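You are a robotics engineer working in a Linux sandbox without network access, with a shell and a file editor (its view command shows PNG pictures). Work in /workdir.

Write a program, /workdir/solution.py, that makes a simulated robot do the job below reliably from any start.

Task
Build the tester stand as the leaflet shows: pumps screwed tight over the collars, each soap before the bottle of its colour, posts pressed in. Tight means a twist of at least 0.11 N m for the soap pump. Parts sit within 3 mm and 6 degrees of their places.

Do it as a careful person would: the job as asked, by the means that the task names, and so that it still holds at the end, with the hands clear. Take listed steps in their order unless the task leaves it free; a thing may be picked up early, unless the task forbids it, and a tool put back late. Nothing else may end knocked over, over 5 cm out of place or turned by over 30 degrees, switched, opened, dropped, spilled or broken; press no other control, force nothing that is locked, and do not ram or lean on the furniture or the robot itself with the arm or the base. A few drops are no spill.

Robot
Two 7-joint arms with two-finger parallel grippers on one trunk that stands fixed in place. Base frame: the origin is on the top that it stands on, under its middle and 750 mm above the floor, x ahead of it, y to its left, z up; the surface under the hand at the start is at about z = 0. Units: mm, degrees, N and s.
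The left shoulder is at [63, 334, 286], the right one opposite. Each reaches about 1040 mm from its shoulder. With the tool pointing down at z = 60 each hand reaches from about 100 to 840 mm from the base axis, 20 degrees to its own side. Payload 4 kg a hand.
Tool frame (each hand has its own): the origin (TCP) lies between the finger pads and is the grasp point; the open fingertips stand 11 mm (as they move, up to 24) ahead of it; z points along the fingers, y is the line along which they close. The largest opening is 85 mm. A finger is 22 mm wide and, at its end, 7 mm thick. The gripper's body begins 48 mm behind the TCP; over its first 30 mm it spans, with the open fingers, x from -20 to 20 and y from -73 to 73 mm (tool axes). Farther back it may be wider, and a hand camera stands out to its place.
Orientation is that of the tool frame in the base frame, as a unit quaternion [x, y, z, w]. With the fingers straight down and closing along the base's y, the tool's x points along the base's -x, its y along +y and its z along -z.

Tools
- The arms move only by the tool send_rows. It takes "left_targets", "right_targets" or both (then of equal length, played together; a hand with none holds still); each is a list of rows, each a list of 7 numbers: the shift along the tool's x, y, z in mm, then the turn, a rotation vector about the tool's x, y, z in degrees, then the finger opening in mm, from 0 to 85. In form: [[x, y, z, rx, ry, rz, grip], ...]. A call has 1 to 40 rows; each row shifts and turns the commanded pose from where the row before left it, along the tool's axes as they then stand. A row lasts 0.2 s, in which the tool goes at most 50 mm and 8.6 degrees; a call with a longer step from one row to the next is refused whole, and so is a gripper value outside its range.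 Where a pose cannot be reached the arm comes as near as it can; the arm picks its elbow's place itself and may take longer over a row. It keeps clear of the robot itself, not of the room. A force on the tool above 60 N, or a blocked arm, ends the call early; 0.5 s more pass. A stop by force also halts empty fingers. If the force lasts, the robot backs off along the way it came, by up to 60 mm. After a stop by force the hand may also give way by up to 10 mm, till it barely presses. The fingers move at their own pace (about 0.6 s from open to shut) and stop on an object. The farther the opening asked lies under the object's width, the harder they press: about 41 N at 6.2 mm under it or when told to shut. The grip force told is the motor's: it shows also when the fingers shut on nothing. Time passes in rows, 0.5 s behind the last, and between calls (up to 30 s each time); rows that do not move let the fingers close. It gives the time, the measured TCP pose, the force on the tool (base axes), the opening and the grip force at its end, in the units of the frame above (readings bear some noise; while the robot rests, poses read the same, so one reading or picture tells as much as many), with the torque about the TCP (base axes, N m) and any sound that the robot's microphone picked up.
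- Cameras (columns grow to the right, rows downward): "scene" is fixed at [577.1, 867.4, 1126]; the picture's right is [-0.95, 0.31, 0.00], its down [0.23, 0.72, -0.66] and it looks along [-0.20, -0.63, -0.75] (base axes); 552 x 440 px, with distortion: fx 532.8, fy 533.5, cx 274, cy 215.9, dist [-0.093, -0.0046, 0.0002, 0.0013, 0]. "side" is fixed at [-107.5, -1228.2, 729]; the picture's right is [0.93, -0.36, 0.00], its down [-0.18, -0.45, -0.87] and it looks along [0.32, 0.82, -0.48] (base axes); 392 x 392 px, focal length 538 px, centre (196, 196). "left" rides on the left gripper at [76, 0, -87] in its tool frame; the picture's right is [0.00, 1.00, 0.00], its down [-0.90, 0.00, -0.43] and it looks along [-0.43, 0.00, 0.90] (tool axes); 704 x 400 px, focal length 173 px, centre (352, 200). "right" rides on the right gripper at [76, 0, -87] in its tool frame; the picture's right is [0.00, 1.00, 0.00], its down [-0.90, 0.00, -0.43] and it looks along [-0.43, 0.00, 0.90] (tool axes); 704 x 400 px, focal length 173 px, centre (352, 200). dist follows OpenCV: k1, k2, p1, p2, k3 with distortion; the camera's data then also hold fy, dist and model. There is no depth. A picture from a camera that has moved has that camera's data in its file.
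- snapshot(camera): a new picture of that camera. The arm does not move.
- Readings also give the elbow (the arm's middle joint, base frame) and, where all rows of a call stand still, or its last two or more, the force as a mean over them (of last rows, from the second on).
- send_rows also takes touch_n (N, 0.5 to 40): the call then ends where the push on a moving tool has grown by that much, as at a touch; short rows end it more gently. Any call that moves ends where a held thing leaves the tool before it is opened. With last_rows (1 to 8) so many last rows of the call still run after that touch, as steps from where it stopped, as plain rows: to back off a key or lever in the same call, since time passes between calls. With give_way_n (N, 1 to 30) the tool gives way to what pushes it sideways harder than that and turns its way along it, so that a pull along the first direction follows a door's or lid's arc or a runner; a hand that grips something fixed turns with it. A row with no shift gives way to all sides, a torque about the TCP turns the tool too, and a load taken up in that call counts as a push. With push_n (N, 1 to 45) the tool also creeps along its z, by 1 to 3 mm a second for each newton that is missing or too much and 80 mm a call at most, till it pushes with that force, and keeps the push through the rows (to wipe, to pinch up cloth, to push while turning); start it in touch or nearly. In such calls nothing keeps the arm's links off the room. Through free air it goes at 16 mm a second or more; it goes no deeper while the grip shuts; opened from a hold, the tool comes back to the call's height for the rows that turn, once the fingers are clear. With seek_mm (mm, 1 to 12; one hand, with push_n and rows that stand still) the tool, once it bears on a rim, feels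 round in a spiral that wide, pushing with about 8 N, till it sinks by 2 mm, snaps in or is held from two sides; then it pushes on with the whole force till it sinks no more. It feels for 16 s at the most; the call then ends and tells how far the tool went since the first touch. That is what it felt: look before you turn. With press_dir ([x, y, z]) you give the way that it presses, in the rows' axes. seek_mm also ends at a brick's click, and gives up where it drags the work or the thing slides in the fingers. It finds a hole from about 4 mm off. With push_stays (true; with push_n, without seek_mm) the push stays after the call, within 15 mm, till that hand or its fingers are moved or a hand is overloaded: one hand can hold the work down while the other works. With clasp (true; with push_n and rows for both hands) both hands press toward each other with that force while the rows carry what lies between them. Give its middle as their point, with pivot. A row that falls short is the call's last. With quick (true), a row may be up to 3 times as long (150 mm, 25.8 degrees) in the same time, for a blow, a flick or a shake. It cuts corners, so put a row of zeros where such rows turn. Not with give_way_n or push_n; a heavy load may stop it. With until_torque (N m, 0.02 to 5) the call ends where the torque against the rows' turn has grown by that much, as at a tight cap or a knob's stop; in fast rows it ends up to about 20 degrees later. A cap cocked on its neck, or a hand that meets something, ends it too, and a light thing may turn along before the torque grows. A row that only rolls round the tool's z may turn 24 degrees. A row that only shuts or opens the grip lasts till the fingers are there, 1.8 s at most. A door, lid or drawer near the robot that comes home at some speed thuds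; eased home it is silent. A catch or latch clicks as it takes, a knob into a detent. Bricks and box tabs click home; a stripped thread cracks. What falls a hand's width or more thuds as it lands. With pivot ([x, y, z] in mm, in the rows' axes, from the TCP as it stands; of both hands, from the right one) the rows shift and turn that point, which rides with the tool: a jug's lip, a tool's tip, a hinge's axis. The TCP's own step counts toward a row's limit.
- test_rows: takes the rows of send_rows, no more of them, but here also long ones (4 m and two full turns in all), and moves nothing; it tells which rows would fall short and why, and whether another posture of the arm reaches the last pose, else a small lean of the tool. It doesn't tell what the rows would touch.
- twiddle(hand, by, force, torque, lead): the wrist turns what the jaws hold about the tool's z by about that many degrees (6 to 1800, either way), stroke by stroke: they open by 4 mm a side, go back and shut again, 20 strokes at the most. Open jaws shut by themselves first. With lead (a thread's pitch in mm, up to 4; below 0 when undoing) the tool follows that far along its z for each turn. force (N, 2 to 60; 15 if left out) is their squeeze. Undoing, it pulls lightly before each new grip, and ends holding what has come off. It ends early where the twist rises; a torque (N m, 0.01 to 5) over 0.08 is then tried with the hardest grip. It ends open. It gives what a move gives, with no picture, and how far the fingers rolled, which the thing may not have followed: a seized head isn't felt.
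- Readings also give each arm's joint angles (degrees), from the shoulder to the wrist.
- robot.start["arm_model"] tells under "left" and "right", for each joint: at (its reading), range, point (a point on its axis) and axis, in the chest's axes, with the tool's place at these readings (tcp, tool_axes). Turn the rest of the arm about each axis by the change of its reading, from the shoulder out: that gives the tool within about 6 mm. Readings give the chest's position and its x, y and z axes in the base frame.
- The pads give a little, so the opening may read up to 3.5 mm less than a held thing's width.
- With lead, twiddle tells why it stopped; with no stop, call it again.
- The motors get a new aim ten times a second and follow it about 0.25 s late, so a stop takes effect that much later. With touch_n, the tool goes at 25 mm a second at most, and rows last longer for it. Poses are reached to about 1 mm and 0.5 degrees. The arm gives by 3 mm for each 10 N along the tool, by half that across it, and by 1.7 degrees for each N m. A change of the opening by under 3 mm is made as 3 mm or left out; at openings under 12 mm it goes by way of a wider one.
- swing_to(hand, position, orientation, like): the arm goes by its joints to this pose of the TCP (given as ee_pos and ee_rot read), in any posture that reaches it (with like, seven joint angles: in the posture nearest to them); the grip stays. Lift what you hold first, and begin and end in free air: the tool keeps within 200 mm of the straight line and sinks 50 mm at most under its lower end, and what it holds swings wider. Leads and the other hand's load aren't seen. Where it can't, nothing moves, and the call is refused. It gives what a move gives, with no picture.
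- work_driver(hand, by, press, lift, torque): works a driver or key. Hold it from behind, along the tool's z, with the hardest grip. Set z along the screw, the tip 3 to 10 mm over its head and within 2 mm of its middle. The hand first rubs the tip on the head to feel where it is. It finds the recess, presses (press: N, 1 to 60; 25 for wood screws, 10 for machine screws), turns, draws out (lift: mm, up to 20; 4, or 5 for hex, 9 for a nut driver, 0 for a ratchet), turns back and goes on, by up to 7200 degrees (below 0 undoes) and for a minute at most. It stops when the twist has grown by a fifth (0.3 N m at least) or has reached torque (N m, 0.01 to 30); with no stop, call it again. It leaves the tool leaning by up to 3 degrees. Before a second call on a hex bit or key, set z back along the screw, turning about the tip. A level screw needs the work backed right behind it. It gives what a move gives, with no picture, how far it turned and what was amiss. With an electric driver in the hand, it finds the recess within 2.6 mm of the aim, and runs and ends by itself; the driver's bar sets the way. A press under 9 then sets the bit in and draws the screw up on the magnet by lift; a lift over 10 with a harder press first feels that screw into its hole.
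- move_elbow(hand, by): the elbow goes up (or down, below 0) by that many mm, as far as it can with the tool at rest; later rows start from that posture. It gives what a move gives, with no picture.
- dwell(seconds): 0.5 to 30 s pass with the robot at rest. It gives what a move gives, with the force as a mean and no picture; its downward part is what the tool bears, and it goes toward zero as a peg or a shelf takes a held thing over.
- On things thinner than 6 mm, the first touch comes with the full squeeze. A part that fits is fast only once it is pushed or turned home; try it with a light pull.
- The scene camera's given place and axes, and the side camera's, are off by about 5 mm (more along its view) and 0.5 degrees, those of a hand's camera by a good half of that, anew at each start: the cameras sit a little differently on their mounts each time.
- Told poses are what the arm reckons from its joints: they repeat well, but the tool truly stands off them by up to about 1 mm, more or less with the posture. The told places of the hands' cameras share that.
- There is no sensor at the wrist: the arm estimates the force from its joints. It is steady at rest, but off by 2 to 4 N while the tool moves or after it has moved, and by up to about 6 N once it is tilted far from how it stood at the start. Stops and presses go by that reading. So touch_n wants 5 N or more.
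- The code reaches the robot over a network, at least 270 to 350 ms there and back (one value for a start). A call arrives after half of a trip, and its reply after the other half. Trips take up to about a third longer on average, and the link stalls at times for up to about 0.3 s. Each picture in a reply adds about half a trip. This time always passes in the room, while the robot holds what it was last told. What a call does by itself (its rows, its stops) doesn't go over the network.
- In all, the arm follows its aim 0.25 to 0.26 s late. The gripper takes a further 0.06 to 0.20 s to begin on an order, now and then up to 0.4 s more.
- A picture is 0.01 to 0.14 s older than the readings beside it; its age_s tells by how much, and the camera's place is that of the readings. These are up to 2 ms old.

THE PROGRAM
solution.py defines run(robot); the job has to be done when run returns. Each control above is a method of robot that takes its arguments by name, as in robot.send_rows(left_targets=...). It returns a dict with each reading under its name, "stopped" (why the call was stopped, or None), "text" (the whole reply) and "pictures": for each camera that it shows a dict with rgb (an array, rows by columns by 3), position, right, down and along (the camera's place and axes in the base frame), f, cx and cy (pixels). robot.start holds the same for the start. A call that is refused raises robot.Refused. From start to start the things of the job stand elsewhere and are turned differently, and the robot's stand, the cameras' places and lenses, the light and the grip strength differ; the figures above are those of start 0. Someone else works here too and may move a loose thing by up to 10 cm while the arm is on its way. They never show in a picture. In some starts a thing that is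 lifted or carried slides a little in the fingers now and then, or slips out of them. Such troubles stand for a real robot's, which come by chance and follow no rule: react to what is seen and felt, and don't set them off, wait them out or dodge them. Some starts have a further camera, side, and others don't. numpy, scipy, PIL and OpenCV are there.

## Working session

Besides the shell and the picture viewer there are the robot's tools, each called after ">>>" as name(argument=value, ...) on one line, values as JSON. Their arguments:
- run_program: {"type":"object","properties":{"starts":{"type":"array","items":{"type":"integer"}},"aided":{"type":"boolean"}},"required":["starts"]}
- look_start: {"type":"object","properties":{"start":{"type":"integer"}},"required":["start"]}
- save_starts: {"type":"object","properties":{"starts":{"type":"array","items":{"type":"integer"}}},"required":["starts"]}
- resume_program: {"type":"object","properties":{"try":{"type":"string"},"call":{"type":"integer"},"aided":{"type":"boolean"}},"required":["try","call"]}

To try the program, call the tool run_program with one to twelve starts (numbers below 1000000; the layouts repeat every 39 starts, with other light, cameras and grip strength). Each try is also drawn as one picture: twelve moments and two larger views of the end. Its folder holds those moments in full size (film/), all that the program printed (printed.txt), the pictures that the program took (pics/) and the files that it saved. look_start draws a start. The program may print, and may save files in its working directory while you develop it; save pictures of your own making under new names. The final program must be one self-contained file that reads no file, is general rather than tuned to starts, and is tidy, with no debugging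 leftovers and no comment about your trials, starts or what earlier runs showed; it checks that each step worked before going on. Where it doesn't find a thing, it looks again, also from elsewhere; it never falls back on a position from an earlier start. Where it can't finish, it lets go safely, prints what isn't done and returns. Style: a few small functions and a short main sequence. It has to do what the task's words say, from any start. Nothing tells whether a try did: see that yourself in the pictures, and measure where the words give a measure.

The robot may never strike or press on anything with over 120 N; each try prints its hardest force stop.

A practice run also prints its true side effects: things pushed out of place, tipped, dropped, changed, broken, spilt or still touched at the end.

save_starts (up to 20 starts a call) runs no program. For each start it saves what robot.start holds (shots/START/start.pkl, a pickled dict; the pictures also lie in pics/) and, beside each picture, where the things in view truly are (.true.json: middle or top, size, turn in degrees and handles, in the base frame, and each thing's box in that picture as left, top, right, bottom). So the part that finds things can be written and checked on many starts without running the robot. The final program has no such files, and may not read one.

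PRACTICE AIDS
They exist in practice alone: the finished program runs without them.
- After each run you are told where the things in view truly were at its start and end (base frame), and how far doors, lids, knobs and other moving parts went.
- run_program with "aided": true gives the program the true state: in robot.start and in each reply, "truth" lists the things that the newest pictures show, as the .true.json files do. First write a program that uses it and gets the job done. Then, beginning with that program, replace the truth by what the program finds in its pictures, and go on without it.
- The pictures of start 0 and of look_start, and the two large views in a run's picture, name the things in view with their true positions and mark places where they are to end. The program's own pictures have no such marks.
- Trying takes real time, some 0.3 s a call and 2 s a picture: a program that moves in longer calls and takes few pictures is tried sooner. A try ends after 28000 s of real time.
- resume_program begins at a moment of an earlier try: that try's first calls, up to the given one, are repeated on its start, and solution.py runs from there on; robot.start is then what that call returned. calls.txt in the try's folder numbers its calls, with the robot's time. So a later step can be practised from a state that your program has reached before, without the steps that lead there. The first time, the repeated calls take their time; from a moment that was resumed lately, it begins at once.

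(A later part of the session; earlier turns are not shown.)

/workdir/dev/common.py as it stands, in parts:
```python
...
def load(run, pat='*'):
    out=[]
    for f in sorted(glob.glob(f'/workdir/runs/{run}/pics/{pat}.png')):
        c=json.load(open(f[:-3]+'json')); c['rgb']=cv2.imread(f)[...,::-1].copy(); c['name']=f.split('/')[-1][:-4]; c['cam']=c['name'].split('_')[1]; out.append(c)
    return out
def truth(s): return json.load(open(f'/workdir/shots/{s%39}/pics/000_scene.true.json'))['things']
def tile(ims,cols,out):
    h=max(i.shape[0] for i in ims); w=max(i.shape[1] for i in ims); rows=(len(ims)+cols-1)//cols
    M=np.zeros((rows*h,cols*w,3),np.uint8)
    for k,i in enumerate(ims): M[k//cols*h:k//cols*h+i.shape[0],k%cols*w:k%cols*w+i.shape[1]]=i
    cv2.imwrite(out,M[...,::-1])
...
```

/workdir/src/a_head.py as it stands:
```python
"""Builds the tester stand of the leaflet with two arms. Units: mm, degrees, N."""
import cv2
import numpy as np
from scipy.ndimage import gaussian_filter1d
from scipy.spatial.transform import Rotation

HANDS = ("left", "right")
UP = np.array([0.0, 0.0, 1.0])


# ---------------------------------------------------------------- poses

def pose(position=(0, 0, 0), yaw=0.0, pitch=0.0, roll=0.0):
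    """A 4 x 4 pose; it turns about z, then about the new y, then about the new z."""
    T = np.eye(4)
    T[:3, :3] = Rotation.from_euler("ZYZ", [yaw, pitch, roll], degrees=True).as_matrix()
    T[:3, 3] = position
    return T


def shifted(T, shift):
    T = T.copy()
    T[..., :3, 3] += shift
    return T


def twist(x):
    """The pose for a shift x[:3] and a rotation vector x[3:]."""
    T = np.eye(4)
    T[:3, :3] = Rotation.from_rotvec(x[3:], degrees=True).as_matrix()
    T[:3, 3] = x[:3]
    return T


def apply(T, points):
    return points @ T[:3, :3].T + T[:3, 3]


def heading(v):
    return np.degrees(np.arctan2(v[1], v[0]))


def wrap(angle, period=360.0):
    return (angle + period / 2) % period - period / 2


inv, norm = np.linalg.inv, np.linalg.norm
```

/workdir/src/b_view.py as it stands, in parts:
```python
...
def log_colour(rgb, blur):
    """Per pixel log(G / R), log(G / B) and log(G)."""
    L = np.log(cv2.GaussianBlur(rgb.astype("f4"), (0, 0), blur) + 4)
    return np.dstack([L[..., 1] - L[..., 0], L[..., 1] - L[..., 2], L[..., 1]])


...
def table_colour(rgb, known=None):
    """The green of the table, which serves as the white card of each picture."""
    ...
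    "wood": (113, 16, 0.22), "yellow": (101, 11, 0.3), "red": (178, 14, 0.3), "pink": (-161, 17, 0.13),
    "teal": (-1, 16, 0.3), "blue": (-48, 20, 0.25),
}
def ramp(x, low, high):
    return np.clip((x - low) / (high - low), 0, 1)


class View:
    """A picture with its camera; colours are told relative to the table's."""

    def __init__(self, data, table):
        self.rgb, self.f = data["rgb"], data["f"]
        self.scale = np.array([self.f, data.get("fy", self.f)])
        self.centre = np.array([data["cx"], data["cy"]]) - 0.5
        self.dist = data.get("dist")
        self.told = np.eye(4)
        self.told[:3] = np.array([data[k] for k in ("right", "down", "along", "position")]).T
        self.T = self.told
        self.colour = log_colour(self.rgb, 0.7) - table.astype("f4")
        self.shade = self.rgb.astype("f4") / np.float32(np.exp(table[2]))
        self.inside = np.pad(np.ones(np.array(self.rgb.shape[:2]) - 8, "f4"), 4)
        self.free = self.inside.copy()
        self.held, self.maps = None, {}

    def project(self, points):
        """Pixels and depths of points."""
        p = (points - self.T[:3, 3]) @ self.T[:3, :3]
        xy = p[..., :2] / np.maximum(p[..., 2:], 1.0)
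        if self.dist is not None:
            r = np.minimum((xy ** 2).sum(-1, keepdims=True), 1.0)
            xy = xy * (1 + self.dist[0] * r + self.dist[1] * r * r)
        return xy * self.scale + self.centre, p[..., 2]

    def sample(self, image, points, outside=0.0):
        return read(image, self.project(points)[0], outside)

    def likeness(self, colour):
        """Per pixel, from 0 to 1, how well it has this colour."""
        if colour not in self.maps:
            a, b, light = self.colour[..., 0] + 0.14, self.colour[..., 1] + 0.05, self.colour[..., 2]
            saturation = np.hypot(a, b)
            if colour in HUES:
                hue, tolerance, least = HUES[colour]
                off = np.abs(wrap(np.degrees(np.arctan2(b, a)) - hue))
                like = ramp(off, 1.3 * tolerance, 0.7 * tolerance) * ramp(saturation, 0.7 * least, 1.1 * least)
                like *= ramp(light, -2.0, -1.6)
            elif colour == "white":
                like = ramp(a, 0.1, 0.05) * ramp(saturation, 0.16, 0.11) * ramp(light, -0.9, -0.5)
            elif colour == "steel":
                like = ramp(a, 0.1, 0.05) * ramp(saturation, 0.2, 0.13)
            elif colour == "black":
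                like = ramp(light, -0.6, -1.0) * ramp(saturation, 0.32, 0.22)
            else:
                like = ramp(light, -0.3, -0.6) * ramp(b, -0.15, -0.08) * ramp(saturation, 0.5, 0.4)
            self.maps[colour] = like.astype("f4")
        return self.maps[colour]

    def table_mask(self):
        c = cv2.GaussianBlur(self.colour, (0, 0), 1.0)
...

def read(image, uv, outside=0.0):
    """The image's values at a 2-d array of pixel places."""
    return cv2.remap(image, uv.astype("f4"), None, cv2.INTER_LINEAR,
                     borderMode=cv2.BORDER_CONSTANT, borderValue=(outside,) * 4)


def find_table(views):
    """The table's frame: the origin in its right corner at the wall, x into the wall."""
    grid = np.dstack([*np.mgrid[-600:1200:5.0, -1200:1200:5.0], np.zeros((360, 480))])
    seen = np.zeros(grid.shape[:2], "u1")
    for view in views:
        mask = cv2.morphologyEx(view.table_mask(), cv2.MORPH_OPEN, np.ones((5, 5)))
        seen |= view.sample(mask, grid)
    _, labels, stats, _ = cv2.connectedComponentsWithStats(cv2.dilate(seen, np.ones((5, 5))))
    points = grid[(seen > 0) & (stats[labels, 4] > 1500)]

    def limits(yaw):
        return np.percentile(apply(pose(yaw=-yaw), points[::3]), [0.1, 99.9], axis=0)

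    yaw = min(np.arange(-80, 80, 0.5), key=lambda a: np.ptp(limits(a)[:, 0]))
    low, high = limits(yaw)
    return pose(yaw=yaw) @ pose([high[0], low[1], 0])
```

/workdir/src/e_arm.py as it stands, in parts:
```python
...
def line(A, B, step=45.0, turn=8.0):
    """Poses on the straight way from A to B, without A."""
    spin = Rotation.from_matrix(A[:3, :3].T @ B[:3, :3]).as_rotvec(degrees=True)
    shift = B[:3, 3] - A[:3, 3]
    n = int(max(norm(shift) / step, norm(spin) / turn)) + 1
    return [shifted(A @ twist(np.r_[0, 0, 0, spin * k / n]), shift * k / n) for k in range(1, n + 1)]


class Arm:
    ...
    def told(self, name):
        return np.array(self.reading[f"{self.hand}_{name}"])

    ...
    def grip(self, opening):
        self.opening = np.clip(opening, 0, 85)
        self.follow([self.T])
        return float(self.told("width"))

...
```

View /workdir/view/a.png

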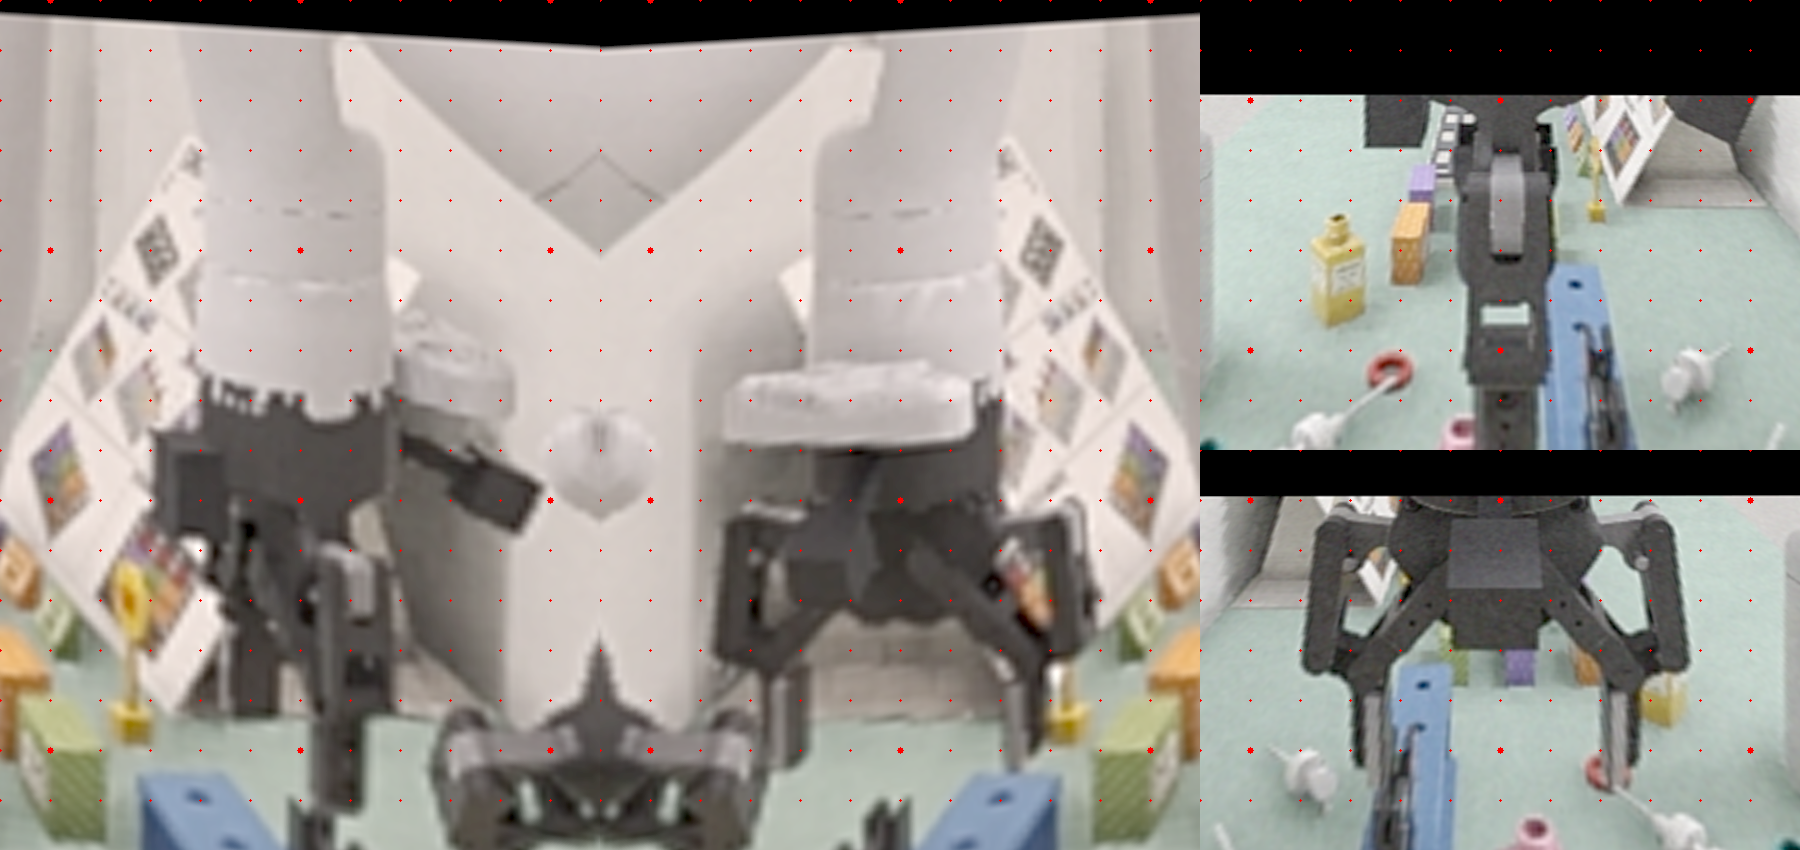

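```bash
cd /workdir; python3 - <<'EOF'
s=open('src/b_view.py').read()
a=s.index('class View:'); b=s.index('    def likeness')
s=s[:a]+'''class View:
    """A picture with its camera; colours are told relative to the table's."""

    def __init__(self, data, table):
        self.rgb, self.table = data["rgb"], table
        self.scale = np.array([data["f"], data.get("fy", data["f"])])
        self.centre = np.array([data["cx"], data["cy"]]) - 0.5
        self.dist = data.get("dist")
        self.told = np.eye(4)
        self.told[:3] = np.array([data[k] for k in ("right", "down", "along", "position")]).T
        self.T = self.told
        self.colour = log_colour(self.rgb, 0.7) - table.astype("f4")
        self.shade = self.rgb.astype("f4") / np.float32(np.exp(table[2]))
        self.blind = np.pad(np.zeros(np.array(self.rgb.shape[:2]) - 8, "f4"), 4, constant_values=FAR)
        self.maps = {}

    def project(self, points):
        """Pixels and depths of points."""
        p = (points - self.T[:3, 3]) @ self.T[:3, :3]
        xy = p[..., :2] / np.maximum(p[..., 2:], 1.0)
        if self.dist is not None:
            r = np.minimum((xy ** 2).sum(-1, keepdims=True), 1.0)
            xy = xy * (1 + self.dist[0] * r + self.dist[1] * r * r)
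        return xy * self.scale + self.centre, p[..., 2]

    def paint(self, image, corners, value):
        """Fills what a convex body covers in the picture."""
        depth = (corners - self.T[:3, 3]) @ self.T[:3, 2] - 10
        front, back = corners[depth > 0, None], corners[depth <= 0]
        if len(front):
            share = depth[depth > 0, None] / (depth[depth > 0, None] - depth[depth <= 0])
            cut = (front + share[..., None] * (back - front)).reshape(-1, 3)
            uv = self.project(np.vstack([front[:, 0], cut]))[0]
            cv2.fillConvexPoly(image, cv2.convexHull(np.int32(uv * 8)), float(value), shift=3)

    def cover(self, things):
        """Per pixel, the height below which one of the things, or the gripper, may hide a point."""
        image = np.full(self.blind.shape, -FAR, "f4")
        bodies = [apply(thing.T, solid.corners) for thing in things for solid in thing.solids]
        for top, i in sorted((body[:, 2].max(), i) for i, body in enumerate(bodies)):
            self.paint(image, bodies[i], top)
        return np.where(self.blind > 0, self.blind, cv2.dilate(image, np.ones((3, 3))))

'''+s[b:]
s=s.replace('''def read(image, uv, outside=0.0):
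    """The image's values at a 2-d array of pixel places."""
    return cv2.remap(image, uv.astype("f4"), None, cv2.INTER_LINEAR,
                     borderMode=cv2.BORDER_CONSTANT, borderValue=(outside,) * 4)
''','''def read(image, uv, blend=cv2.INTER_LINEAR):
    """The image's values at a 2-d array of pixel places."""
    return cv2.remap(image, uv.astype("f4"), None, blend, borderMode=cv2.BORDER_REPLICATE)
''')
s=s.replace("seen |= view.sample(mask, grid)","seen |= read(mask * (view.blind == 0), view.project(grid)[0])")
s=s.replace('''"teal": (-1, 16, 0.3), "blue": (-48, 20, 0.25),''','''"teal": (-1, 16, 0.3), "blue": (-48, 20, 0.25), "purple": (-105, 20, 0.2), "green": (76, 14, 0.25),
    "orange": (120, 14, 0.4),''')
open('src/b_view.py','w').write(s)
s=open('src/a_head.py').read()
s=s.replace("UP = np.array([0.0, 0.0, 1.0])\n","UP = np.array([0.0, 0.0, 1.0])\nFAR = 1e4\n")
s=s.replace('''    T = np.eye(4)
    T[:3, :3] = Rotation.from_rotvec(x[3:], degrees=True).as_matrix()
    T[:3, 3] = x[:3]
    return T


def apply(T, points):
    return points @ T[:3, :3].T + T[:3, 3]
''','''    x = np.array(x, float)
    T = np.tile(np.eye(4), x.shape[:-1] + (1, 1))
    T[..., :3, :3] = Rotation.from_rotvec(x[..., 3:], degrees=True).as_matrix()
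    T[..., :3, 3] = x[..., :3]
    return T


def apply(T, points):
    """The points moved by a pose, or by each of a stack of poses."""
    return points @ np.swapaxes(T[..., :3, :3], -1, -2) + (T[:3, 3] if T.ndim == 2 else T[:, None, :3, 3])
''')
open('src/a_head.py','w').write(s)
EOF
cat > src/c_things.py <<'EOF'


# ---------------------------------------------------------------- shapes

def circle(radius, z, x=0.0, y=0.0, n=28):
    a = np.linspace(0, 2 * np.pi, n, endpoint=False)
    return np.c_[x + radius * np.cos(a), y + radius * np.sin(a), np.full(n, z)]


def rectangle(half_x, half_y, z, x=0.0, y=0.0):
    return np.array([[1, 1, 0], [-1, 1, 0], [-1, -1, 0], [1, -1, 0]]) * [half_x, half_y, 0] + [x, y, z]


def spread(a, b, spacing):
    """Arrays from a to b, both included, whose points lie at most that far apart."""
    return np.linspace(a, b, int(np.max(norm(b - a, axis=-1)) / spacing) + 2)


def mantle(low, high, spacing):
    """Points on the sides between two closed lines."""
    sides = zip(low, np.roll(low, -1, 0), high, np.roll(high, -1, 0))
    return np.vstack([np.vstack(spread(*spread(np.array([a, c]), np.array([b, d]), spacing)[:-1].swapaxes(0, 1), spacing))
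                      for a, b, c, d in sides])


class Solid:
    """An upright box, or a cylinder where no half_y is given; bevel rounds its edges in pictures."""

    def __init__(self, z0, z1, half_x, half_y=None, x=0.0, y=0.0, bevel=0.0):
        self.round = half_y is None
        self.centre = np.array([x, y, (z0 + z1) / 2])
        self.half = np.array([half_x, half_y or half_x, (z1 - z0) / 2])

        def ring(z, cut=0.0, n=28):
            if self.round:
                return circle(half_x - cut, z, x, y, n)
            return np.vstack([rectangle(half_x - cut - bevel * k, half_y - cut - bevel * (1 - k), z, x, y)
                              for k in ((0, 1) if bevel and n > 10 else (0,))])

        levels = [(z0, bevel), (z1, bevel)] + [(z0 + bevel, 0), (z1 - bevel, 0)] * (bevel > 0)
        self.corners = np.vstack([ring(z, cut) for z, cut in levels])
        self.skin = mantle(ring(z0, n=10), ring(z1, n=10), max(10, self.half.max() / 8))

    def distance(self, points):
        p = np.abs(points - self.centre)
        if self.round:
            q = np.stack([np.hypot(p[..., 0], p[..., 1]), p[..., 2]], -1) - self.half[1:]
        else:
            q = p - self.half
        return norm(np.maximum(q, 0), axis=-1) + np.minimum(q.max(-1), 0)


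SHAPES = {
    "base": [Solid(0, 20, 155, 102), Solid(0, 36, 155, 58.5, y=43.5)],
    "bottle": [Solid(0, 70, 20, 20, bevel=2), Solid(70, 92, 10.8)],
    "collar": [Solid(0, 10, 19, bevel=0.5)],
    "pump": [Solid(0, 17, 14.4, bevel=0.7), Solid(17, 30, 4.2), Solid(30, 40.5, 10, bevel=0.8),
             Solid(32, 37, 7.5, 3.3, x=16), Solid(-18.5, 0, 5.6, bevel=0.8), Solid(-71.5, -18, 2.3)],
    "dish": [Solid(0, 18, 27.6, bevel=1)],
    "soap": [Solid(0, 22, 19.5, bevel=2.5)],
    "holder": [Solid(52, 58, 20), Solid(58, 74, 13), Solid(0, 52, 20)],
    "post": [Solid(0, 118, 10, 7), Solid(118, 140, 13, 8)],
    "sign": [Solid(0, 62, 125, 1.5)],
    "foot": [Solid(0, 5, 40, 20), Solid(0, 24, 40, 8)],
    "rack": [Solid(80, 86, 132, 22), Solid(0, 4, 132, 22), Solid(0, 86, 2, 22, x=130), Solid(0, 86, 2, 22, x=-130)],
    "leaflet": [Solid(0, 297, 210, 1)],
    "carton": [Solid(0, 85, 30, 15)],
}
RIMS = {
    "base": [rectangle(20.7, 20.7, 34.4, x, 19) for x in (-106, -34, 38)]
    + [rectangle(11.4, 8.4, 34.4, x, 79) for x in (-100, 100)]
    + [circle(20.7, 34.6, 112, 19), rectangle(32.8, 19.8, 20.2, 113, -61)],
    "bottle": [circle(8.2, 92)],
    "collar": [circle(11.9, 10)],
}


class Thing:
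    def __init__(self, kind, T, colour=None, solids=None):
        self.kind, self.T, self.colour = kind, T, colour
        self.solids = solids or SHAPES[kind]
        self.corners = np.vstack([solid.corners for solid in self.solids])
        self.skin = np.vstack([solid.skin for solid in self.solids])
        self.middle = (self.corners.min(0) + self.corners.max(0)) / 2
        self.radius = norm(self.corners - self.middle, axis=1).max()

    def __repr__(self):
        return f"{self.colour} {self.kind}"

    @property
    def centre(self):
        return apply(self.T, self.middle)

    def distance(self, points):
        local = apply(inv(self.T), points)
        return np.min([solid.distance(local) for solid in self.solids], axis=0)


def fingertip(opening):
    """How far the fingertips stand ahead of the TCP."""
    return 24.3 - 57.15 * (1 - np.cos(np.arcsin((opening / 2 - 5) / 57.15)))


def gripper_parts(opening):
    """The gripper's convex parts in the tool frame, each as its two end faces; the fingers come first."""
    half, tip, knee = opening / 2, fingertip(opening), -60 - 0.3 * opening

    def face(z, inner, outer, half_x):
        return rectangle(half_x, (outer - inner) / 2, z, 0, (outer + inner) / 2)

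    faces = [face(tip, half, half + 7.5, 11), face(tip - 37, half, half + 17, 11.5),
             face(tip - 46, half - 1, half + 33, 16), face(knee, 8, 66 + 0.12 * opening, 20), face(-98, 0, 70, 20)]
    sides = [np.array(pair) * [1, side, 1] for pair in zip(faces, faces[1:]) for side in (1, -1)]
    return sides + [np.array(pair) for pair in [
        (rectangle(20, 19, -48), rectangle(30, 43, -85)), (circle(40, -90, n=10), circle(40, -150, n=10)),
        (rectangle(14, 19, -81, -43), rectangle(14, 19, -128, -43)),
        (rectangle(18, 20, -87, 79), rectangle(30, 20, -125, 68)),
        (rectangle(22, 48, -128, 60), rectangle(22, 48, -170, 60))]]
EOF
cat > src/d_fit.py <<'EOF'


# ---------------------------------------------------------------- fitting shapes to edges

def along_loop(view, T, loop):
    """Points every few pixels along a closed line, with its outward normals in the picture."""
    uv, depth = view.project(apply(T, loop))
    if depth.min() < 15:
        return np.zeros((0, 3)), np.zeros((0, 2))
    step = np.roll(uv, -1, 0) - uv
    length = norm(step, axis=1) + 1e-9
    turn = np.sign((uv[:, 0] * step[:, 1] - uv[:, 1] * step[:, 0]).sum())
    ends = np.cumsum(length)
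    at = np.arange(0.7, ends[-1], np.clip(ends[-1] / 70, 2.0, 7.0))
    i = np.searchsorted(ends, at)
    rest = ((ends[i] - at) / length[i])[:, None]
    points = rest * loop[i] + (1 - rest) * np.roll(loop, -1, 0)[i]
    return points, turn * step[i, ::-1] * [1, -1] / length[i, None]


def outline(thing, view, cover):
    """The visible silhouette and rims: points in the thing's frame, normals, and which are rims."""
    shape = np.zeros(cover.shape, "u1")
    lines = []
    for solid in thing.solids:
        corners = apply(thing.T, solid.corners)
        view.paint(shape, corners, 1)
        hull = cv2.convexHull(view.project(corners)[0].astype("f4"), returnPoints=False)[:, 0]
        lines.append((*along_loop(view, thing.T, solid.corners[hull]), False))
    eye = apply(inv(thing.T), view.T[:3, 3])
    lines += [(*along_loop(view, thing.T, rim), True) for rim in RIMS.get(thing.kind, []) if eye[2] > rim[0, 2] + 20]
    points = np.vstack([line[0] for line in lines] + [np.zeros((1, 3))])
    normals = np.vstack([line[1] for line in lines] + [np.zeros((1, 2))])
    rim = np.concatenate([np.full(len(line[0]), line[2]) for line in lines] + [[False]])
    world = apply(thing.T, points)
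    uv = view.project(world)[0][None]
    keep = normals.any(1) & (rim | (read(shape, uv + 2 * normals)[0] == 0))
    keep &= read(cover, uv, cv2.INTER_NEAREST)[0] < world[:, 2] + 1
    return points[keep], normals[keep], rim[keep]


def find_edges(thing, view, cover, reach):
    """The outline's points and normals, and for each the pixel and strength of the edge next to it."""
    points, normals, rim = outline(thing, view, cover)
    if len(points) < 4:
        return points[:0], normals[:0], normals[:0], np.zeros(0)
    uv = view.project(apply(thing.T, points))[0]
    s = np.arange(-reach - 3, reach + 3.1, 0.5)
    lines = uv[:, None] + s[:, None] * normals[:, None]
    side = (normals[:, ::-1] * [1, -1])[:, None]
    profile = sum(read(view.shade, lines + k * side) for k in (-0.8, 0, 0.8)) / 3
    slope = gaussian_filter1d(profile, 1.5, axis=1, order=1)
    own = read(view.likeness(thing.colour), lines)
    leaves = np.clip(np.roll(own, 4, 1) - np.roll(own, -4, 1), 0, 1)
    strength = norm(slope, axis=2)
    fitting = np.where(rim[:, None], slope.sum(2) > 0, leaves)
    peak = (strength >= np.roll(strength, 1, 1)) & (strength > np.roll(strength, -1, 1)) & (np.abs(s) <= reach)
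    score = peak * np.sqrt(strength) * (0.05 + fitting) * np.exp(-0.5 * (s / reach) ** 2)
    row, best = np.arange(len(uv)), score.argmax(1).clip(1, len(s) - 2)
    a, b, c = (strength[row, best + k] for k in (-1, 0, 1))
    offset = s[best] + 0.25 * np.clip((c - a) / (2 * b - a - c + 1e-9), -1, 1)
    weight = np.minimum(b / 0.025, 1) * np.minimum(0.1 + 2 * fitting[row, best], 1) * (score[row, best] > 0)
    return points, normals, uv + offset[:, None] * normals, weight


def align(sights, place, sigma, reaches):
    """Finds the values x for place(x) at which the (thing, view, cover) sights show their edges best.

    sigma tells how far each value may be off. Returns the share of the outline that was matched.
    """
    sigma = np.array(sigma, float)
    x = np.zeros(len(sigma))
    for reach in reaches:
        place(x * sigma)
        edges = [(t, v, *find_edges(t, v, cover, reach)) for t, v, cover in sights]
        weight = np.concatenate([e[5] for e in edges] + [[]])
        if len(weight) < 10:
            return 0.0

        def miss(y):
            place(y * sigma)
            return np.concatenate([((v.project(apply(t.T, points))[0] - found) * normals).sum(1)
                                   for t, v, points, normals, found, _ in edges])

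        start = miss(x)
        J = np.array([(miss(x + 1e-3 * e) - start) / 1e-3 if wide else 0 * start
                      for e, wide in zip(np.eye(len(x)), sigma)]).T
        step, left = 0 * x, start
        for tolerance in np.geomspace(reach, max(reach / 5, 0.5), 6):
            w = weight / (1 + (left / tolerance) ** 2) ** 2
            step = -np.linalg.solve(J.T @ (J * w[:, None]) + np.eye(len(x)), J.T @ (w * start) + x)
            left = start + J @ step
        x = x + step
    place(x * sigma)
    return float(np.mean(weight * (np.abs(left) < 1.0)))


def refine(thing, covers, sigma, reaches=(6, 4, 2, 2), frame=None):
    """Moves the thing onto its edges; sigma is for shifts and turns in the given frame."""
    frame = pose(thing.centre) if frame is None else frame
    local = inv(frame) @ thing.T

    def place(x):
        thing.T = frame @ twist(x) @ local

    return align([(thing, view, cover) for view, cover in covers.items()], place, sigma, reaches)
EOF
cat > dev/lib.py <<'EOF'
import sys,pickle,time; sys.path.insert(0,'/workdir/dev')
from common import *
for f in sorted(glob.glob('/workdir/src/*.py')): exec(compile(open(f).read(),f,'exec'))
np.set_printoptions(precision=2,suppress=True,linewidth=170)
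MOUNT=np.eye(4); _a=np.radians(25.46); MOUNT[:3]=np.array([[0,1,0],[-np.cos(_a),0,-np.sin(_a)],[-np.sin(_a),0,np.cos(_a)],[76,0,-87]]).T
def hv(c,w=85,known=np.array([.13,.06,5.]),D=np.eye(4)):
    v=View(c,table_colour(c['rgb'],known)); v.tool=v.told@inv(MOUNT); v.cam=c['cam']; v.name=c['name']; v.opening=w
    v.T=v.told@D
    m=np.zeros(v.blind.shape,'u1')
    for p in gripper_parts(w)[:-2]: v.paint(m,apply(v.tool,p.reshape(-1,3)),1)
    v.grip=m; v.edge=v.blind.copy(); v.blind[cv2.dilate(m,np.ones((5,5)))>0]=FAR
    return v
def show(v,things,S=4,crop=300,others=(),cover=None,centre=None,gamma=1):
    im=cv2.resize(v.rgb,None,fx=S,fy=S,interpolation=cv2.INTER_CUBIC); allp=[]
    if gamma!=1: im=(255*(im/255.)**gamma).astype('u1')
    for t in things:
        P,N,rim=outline(t,v,v.cover([o for o in others if o is not t]) if cover is None else cover)
        uv=v.project(apply(t.T,P))[0]; allp+=list(uv)
        for p in uv: cv2.circle(im,tuple(np.int32((p+.5)*S*8-4)),7,(255,0,255) if t.colour not in('pink','red') else (0,0,255),-1,shift=3)
    if crop:
        c=((np.min(allp,0)+np.max(allp,0))/2 if allp else v.project(things[0].centre)[0])*S if centre is None else np.array(centre)*S
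        h=crop//2; x,y=int(np.clip(c[0],h,im.shape[1]-h)),int(np.clip(c[1],h,im.shape[0]-h)); im=im[y-h:y+h,x-h:x+h].copy()
    cv2.putText(im,getattr(v,'name',''),(2,12),0,.45,(255,0,0),1)
    return im
EOF
cat > dev/t6.py <<'EOF'
exec(open('/workdir/dev/lib.py').read())
d=pickle.load(open('shots/0/start.pkl','rb'))
for h in HANDS:
    c=d['pictures'][h]; T=pose(d[h+'_ee_pos']); T[:3,:3]=Rotation.from_quat(d[h+'_ee_rot']).as_matrix()
    print(inv(T)@View(c,np.zeros(3)).told)
# fingers against base: bundle on the survey runs
ims=[]
for run in ('007_start0','007_start1','007_start3','007_start10','007_start14','007_start22'):
  s=int(run.split('start')[1]); tb=[t for t in truth(s) if 'base' in t['name']][0]
  V=[hv(c) for c in load(run) if c['cam'] in HANDS and not c['name'].startswith('000')]
  for h in HANDS:
    vs=[v for v in V if v.cam==h]
    w=85.2; t=fingertip(w)
    pads=[Thing('pads',v.tool,'black',[Solid(t-37,t,11,3.7,y=k*(w/2+3.7)) for k in(1,-1)]) for v in vs]
    def place(x):
        for v in vs: v.T=v.told@twist(x)
    q=align([(p,v,v.edge-FAR*(v.edge==0)) for p,v in zip(pads,vs)],place,[4,4,4,.3,.3,.3],(8,5,3,2,2))
    D=inv(vs[0].told)@vs[0].T; print(run,h,round(q,2),D[:3,3],Rotation.from_matrix(D[:3,:3]).as_rotvec(degrees=True))
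    if len(ims)<4:
        im=show(vs[0],[pads[0]],S=4,crop=0,cover=vs[0].edge-FAR*(vs[0].edge==0),gamma=.6)
        m=np.zeros(vs[0].grip.shape,'u1')
        for p in gripper_parts(w)[:-2]: vs[0].paint(m,apply(vs[0].tool,p.reshape(-1,3)),1)
        cs,_=cv2.findContours(cv2.resize(m,None,fx=4,fy=4,interpolation=0),cv2.RETR_LIST,1); cv2.drawContours(im,cs,-1,(0,255,0),1)
        ims.append(im[860:1300,950:1850])
tile(ims,2,'view/a.png')
EOF
python3 dev/t6.py
```

```text
[[  0.    -0.9   -0.43  75.7 ]
 [  1.     0.    -0.    -0.05]
 [  0.    -0.43   0.9  -86.5 ]
 [  0.     0.     0.     1.  ]]
[[  0.    -0.9   -0.43  76.73]
 [  1.     0.     0.    -0.45]
 [  0.    -0.43   0.9  -87.05]
 [  0.     0.     0.     1.  ]]
007_start0 left 0.42 [-1.16 -1.12 -6.54] [-0.03 -0.03 -0.14]
007_start0 right 0.43 [-1.88 -0.83  4.68] [-0.1  -0.01  0.02]
007_start1 left 0.45 [ 0.7  -1.39 -0.56] [-0.06  0.01  0.02]
007_start1 right 0.42 [ 1.93 -2.03 -9.62] [-0.07  0.26  0.51]
007_start3 left 0.41 [-0.8   0.52  1.11] [-0.04 -0.11 -0.11]
007_start3 right 0.44 [-1.85 -2.07  1.67] [-0.12 -0.12 -0.06]
007_start10 left 0.43 [ 1.14 -1.5   3.61] [-0.19  0.11 -0.01]
007_start10 right 0.44 [ 1.14  1.49 -0.1 ] [-0.09  0.03  0.05]
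007_start14 left 0.44 [2.67 0.01 2.93] [-0.11 -0.08 -0.09]
007_start14 right 0.43 [ 0.4   0.57 -3.06] [-0.06  0.02 -0.06]
007_start22 left 0.41 [-0.04  0.53 -1.55] [-0.07 -0.08 -0.04]
007_start22 right 0.45 [-1.45  2.1  -0.85] [-0.04  0.09  0.23]
```

View /workdir/view/a.png

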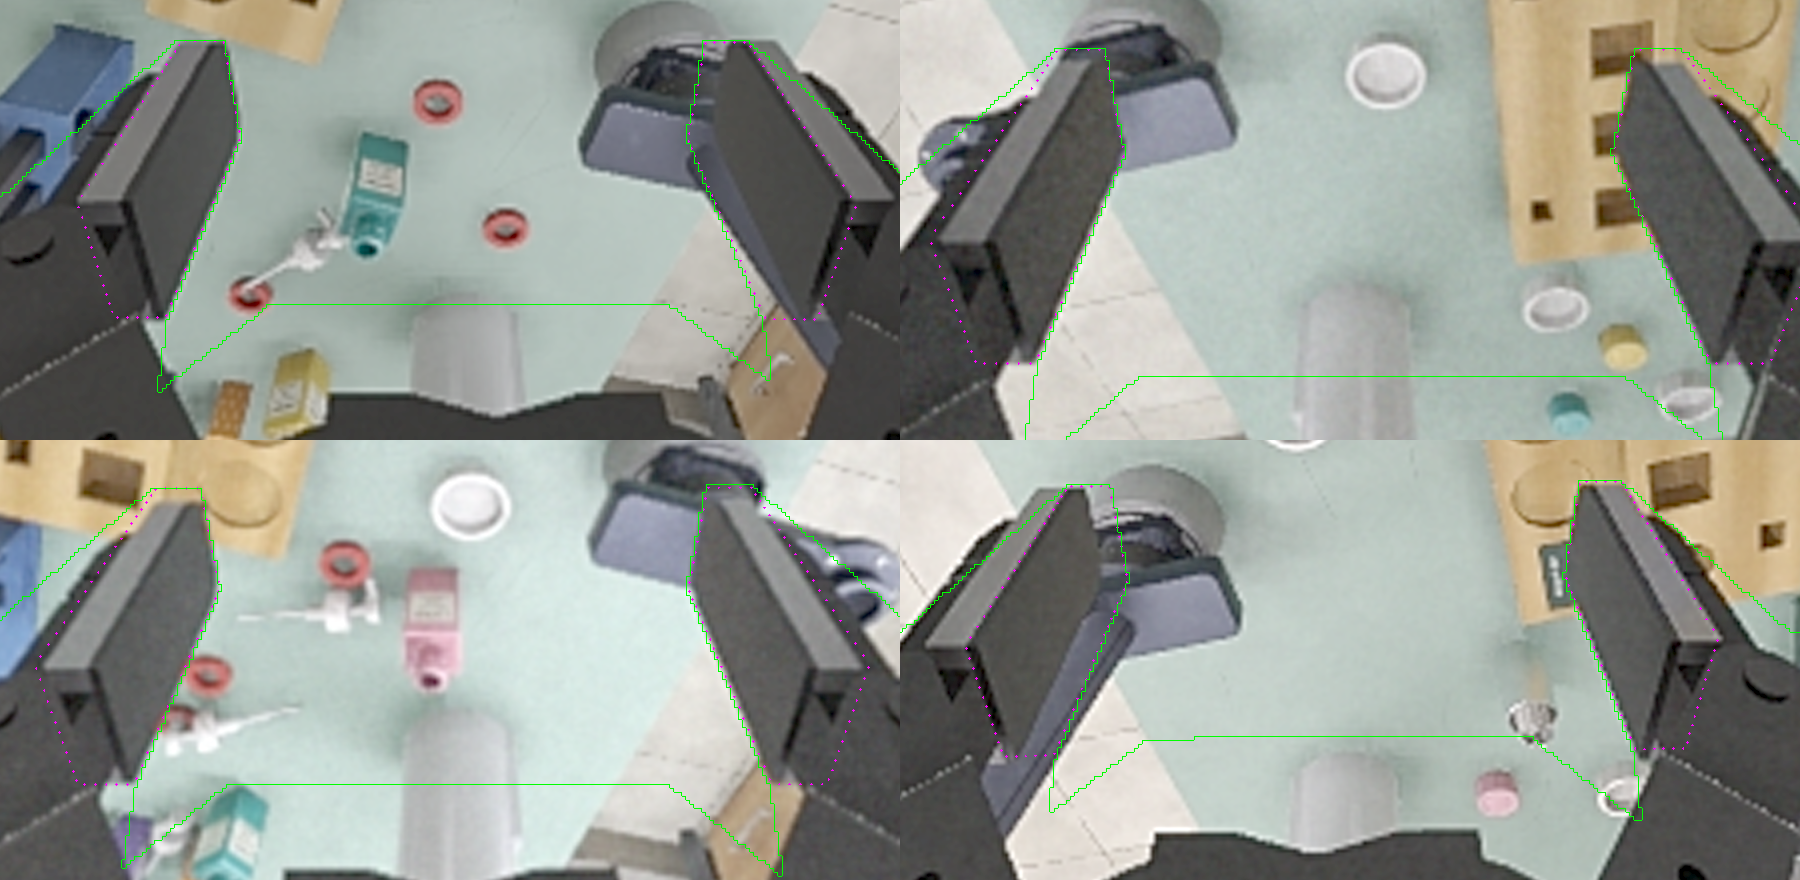

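```bash
cd /workdir; python3 - <<'EOF'
s=open('src/b_view.py').read()
s=s.replace('''            elif colour == "black":''','''            elif colour == "dark":
                like = ramp(light, -0.15, -0.35)
            elif colour == "black":''')
open('src/b_view.py','w').write(s)
EOF
cat > dev/t6.py <<'EOF'
exec(open('/workdir/dev/lib.py').read())
ims=[]
for run in ('007_start0','007_start1','007_start3','007_start10','007_start14','007_start22','007_start18','007_start20','007_start37','007_start11','007_start6'):
  s=int(run.split('start')[1]); tb=[t for t in truth(s) if 'base' in t['name']][0]
  C=[c for c in load(run) if c['cam'] in HANDS and not c['name'].startswith('000')]
  for h in HANDS:
    cs=[c for c in C if c['cam']==h]; vs=[hv(c) for c in cs]
    v=View({**cs[0],'rgb':np.max([c['rgb'] for c in cs],0)},np.median([u.table for u in vs],0))
    w=85.2; t=fingertip(w)
    pads=Thing('pads',vs[0].tool,'dark',[Solid(t-37,t,11,3.7,y=k*(w/2+3.7)) for k in(1,-1)])
    def place(x): v.T=v.told@twist(x)
    cov=v.blind-FAR*(v.blind==0)
    q=align([(pads,v,cov)],place,[4,4,5,.05,.05,.05],(14,10,6,3,2,2))
    D=inv(v.told)@v.T; 
    for u in vs: u.T=u.told@D
    b=Thing('base',pose([*tb['centre'][:2],0],tb['yaw']),'wood'); covs={u:u.cover([]) for u in vs if norm(u.T[:3,3]-b.centre)<560}
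    qb=refine(b,covs,[5,5,5,0,0,2])
    print(run,h,round(q,2),D[:3,3],'base',len(covs),round(qb,2),b.T[:3,3]-[*tb['centre'][:2],0],round(heading(b.T[:,0])-tb['yaw'],1))
    if len(ims)<4:
        im=show(v,[pads],S=4,crop=0,cover=cov,gamma=.6); ims.append(im[860:1300,950:1850])
tile(ims,2,'view/a.png')
c=cs[0]; d=pickle.load(open('shots/0/start.pkl','rb'))
for h in HANDS:
    c=d['pictures'][h]; T=pose(d[h+'_ee_pos']); T[:3,:3]=Rotation.from_quat(d[h+'_ee_rot']).as_matrix(); M=inv(T)@View(c,np.zeros(3)).told; print(np.degrees(np.arctan2(-M[0,2],M[2,2])),c['age_s'] if 'age_s' in c else c.keys())
EOF
python3 dev/t6.py
```

```text
007_start0 left 0.48 [-3.38  1.87 -0.62] base 2 0.98 [ 0.12 -1.33 -0.07] 0.0
007_start0 right 0.46 [-1.91 -0.67  4.71] base 3 0.92 [-0.69 -0.48 -0.34] -0.1
007_start1 left 0.47 [ 0.68 -1.33 -0.47] base 3 0.88 [ 0.75 -0.11 -0.85] 0.0
007_start1 right 0.46 [ 4.23  0.49 -2.54] base 3 0.9 [-0.8   1.84 -1.78] -0.1
007_start3 left 0.46 [-0.92  0.68  1.12] base 2 0.98 [-1.76  1.66 -2.16] -0.2
007_start3 right 0.46 [-2.03 -1.92  1.74] base 4 0.84 [-1.88  0.64 -0.27] -0.3
007_start10 left 0.48 [ 1.37 -1.22  3.59] base 3 0.69 [-0.92  0.85 -3.25] -0.0
007_start10 right 0.47 [ 1.16  1.66 -0.1 ] base 3 0.9 [-0.43  0.9  -0.23] 0.1
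007_start14 left 0.46 [2.59 0.22 2.87] base 3 0.89 [ 1.12 -0.43 -1.15] -0.2
007_start14 right 0.46 [ 0.48  0.68 -3.03] base 3 0.97 [ 0.42 -0.76  0.41] -0.3
007_start22 left 0.46 [-0.17  0.63 -1.54] base 3 0.89 [-1.9   0.21  0.53] 0.1
007_start22 right 0.46 [-1.47  2.13 -0.79] base 3 0.97 [-2.29 -0.35  1.48] 0.2
007_start18 left 0.47 [-0.48 -0.04 -0.61] base 4 0.93 [-2.16 -0.55  1.68] 0.2
007_start18 right 0.47 [ 1.6  -0.89 -4.49] base 2 0.97 [-0.44  1.47 -0.23] 0.2
007_start20 left 0.47 [3.6  3.16 1.49] base 4 0.77 [-1.68  1.   -0.75] -0.0
007_start20 right 0.46 [1.56 1.68 5.16] base 2 0.96 [-1.58  0.92  0.16] 0.2
007_start37 left 0.46 [ 2.69 -0.44  4.27] base 3 0.84 [0.24 0.88 0.13] -0.3
007_start37 right 0.47 [ 0.6   0.04 -1.99] base 3 0.86 [ 0.32  2.05 -0.59] -0.5
007_start11 left 0.46 [ 2.54 -1.09 -1.06] base 3 0.92 [-1.62 -0.92  0.61] -0.4
007_start11 right 0.47 [1.81 0.67 2.37] base 3 0.97 [-3.4   0.13  0.26] -0.0
007_start6 left 0.44 [-3.47 -0.37 -2.06] base 3 0.9 [-1.96 -0.11 -0.28] -0.3
007_start6 right 0.44 [ 1.32  1.78 -8.11] base 3 0.85 [-0.91  1.89 -2.02] -0.4
25.391474742057646 0.044
25.34084699289362 0.047
```

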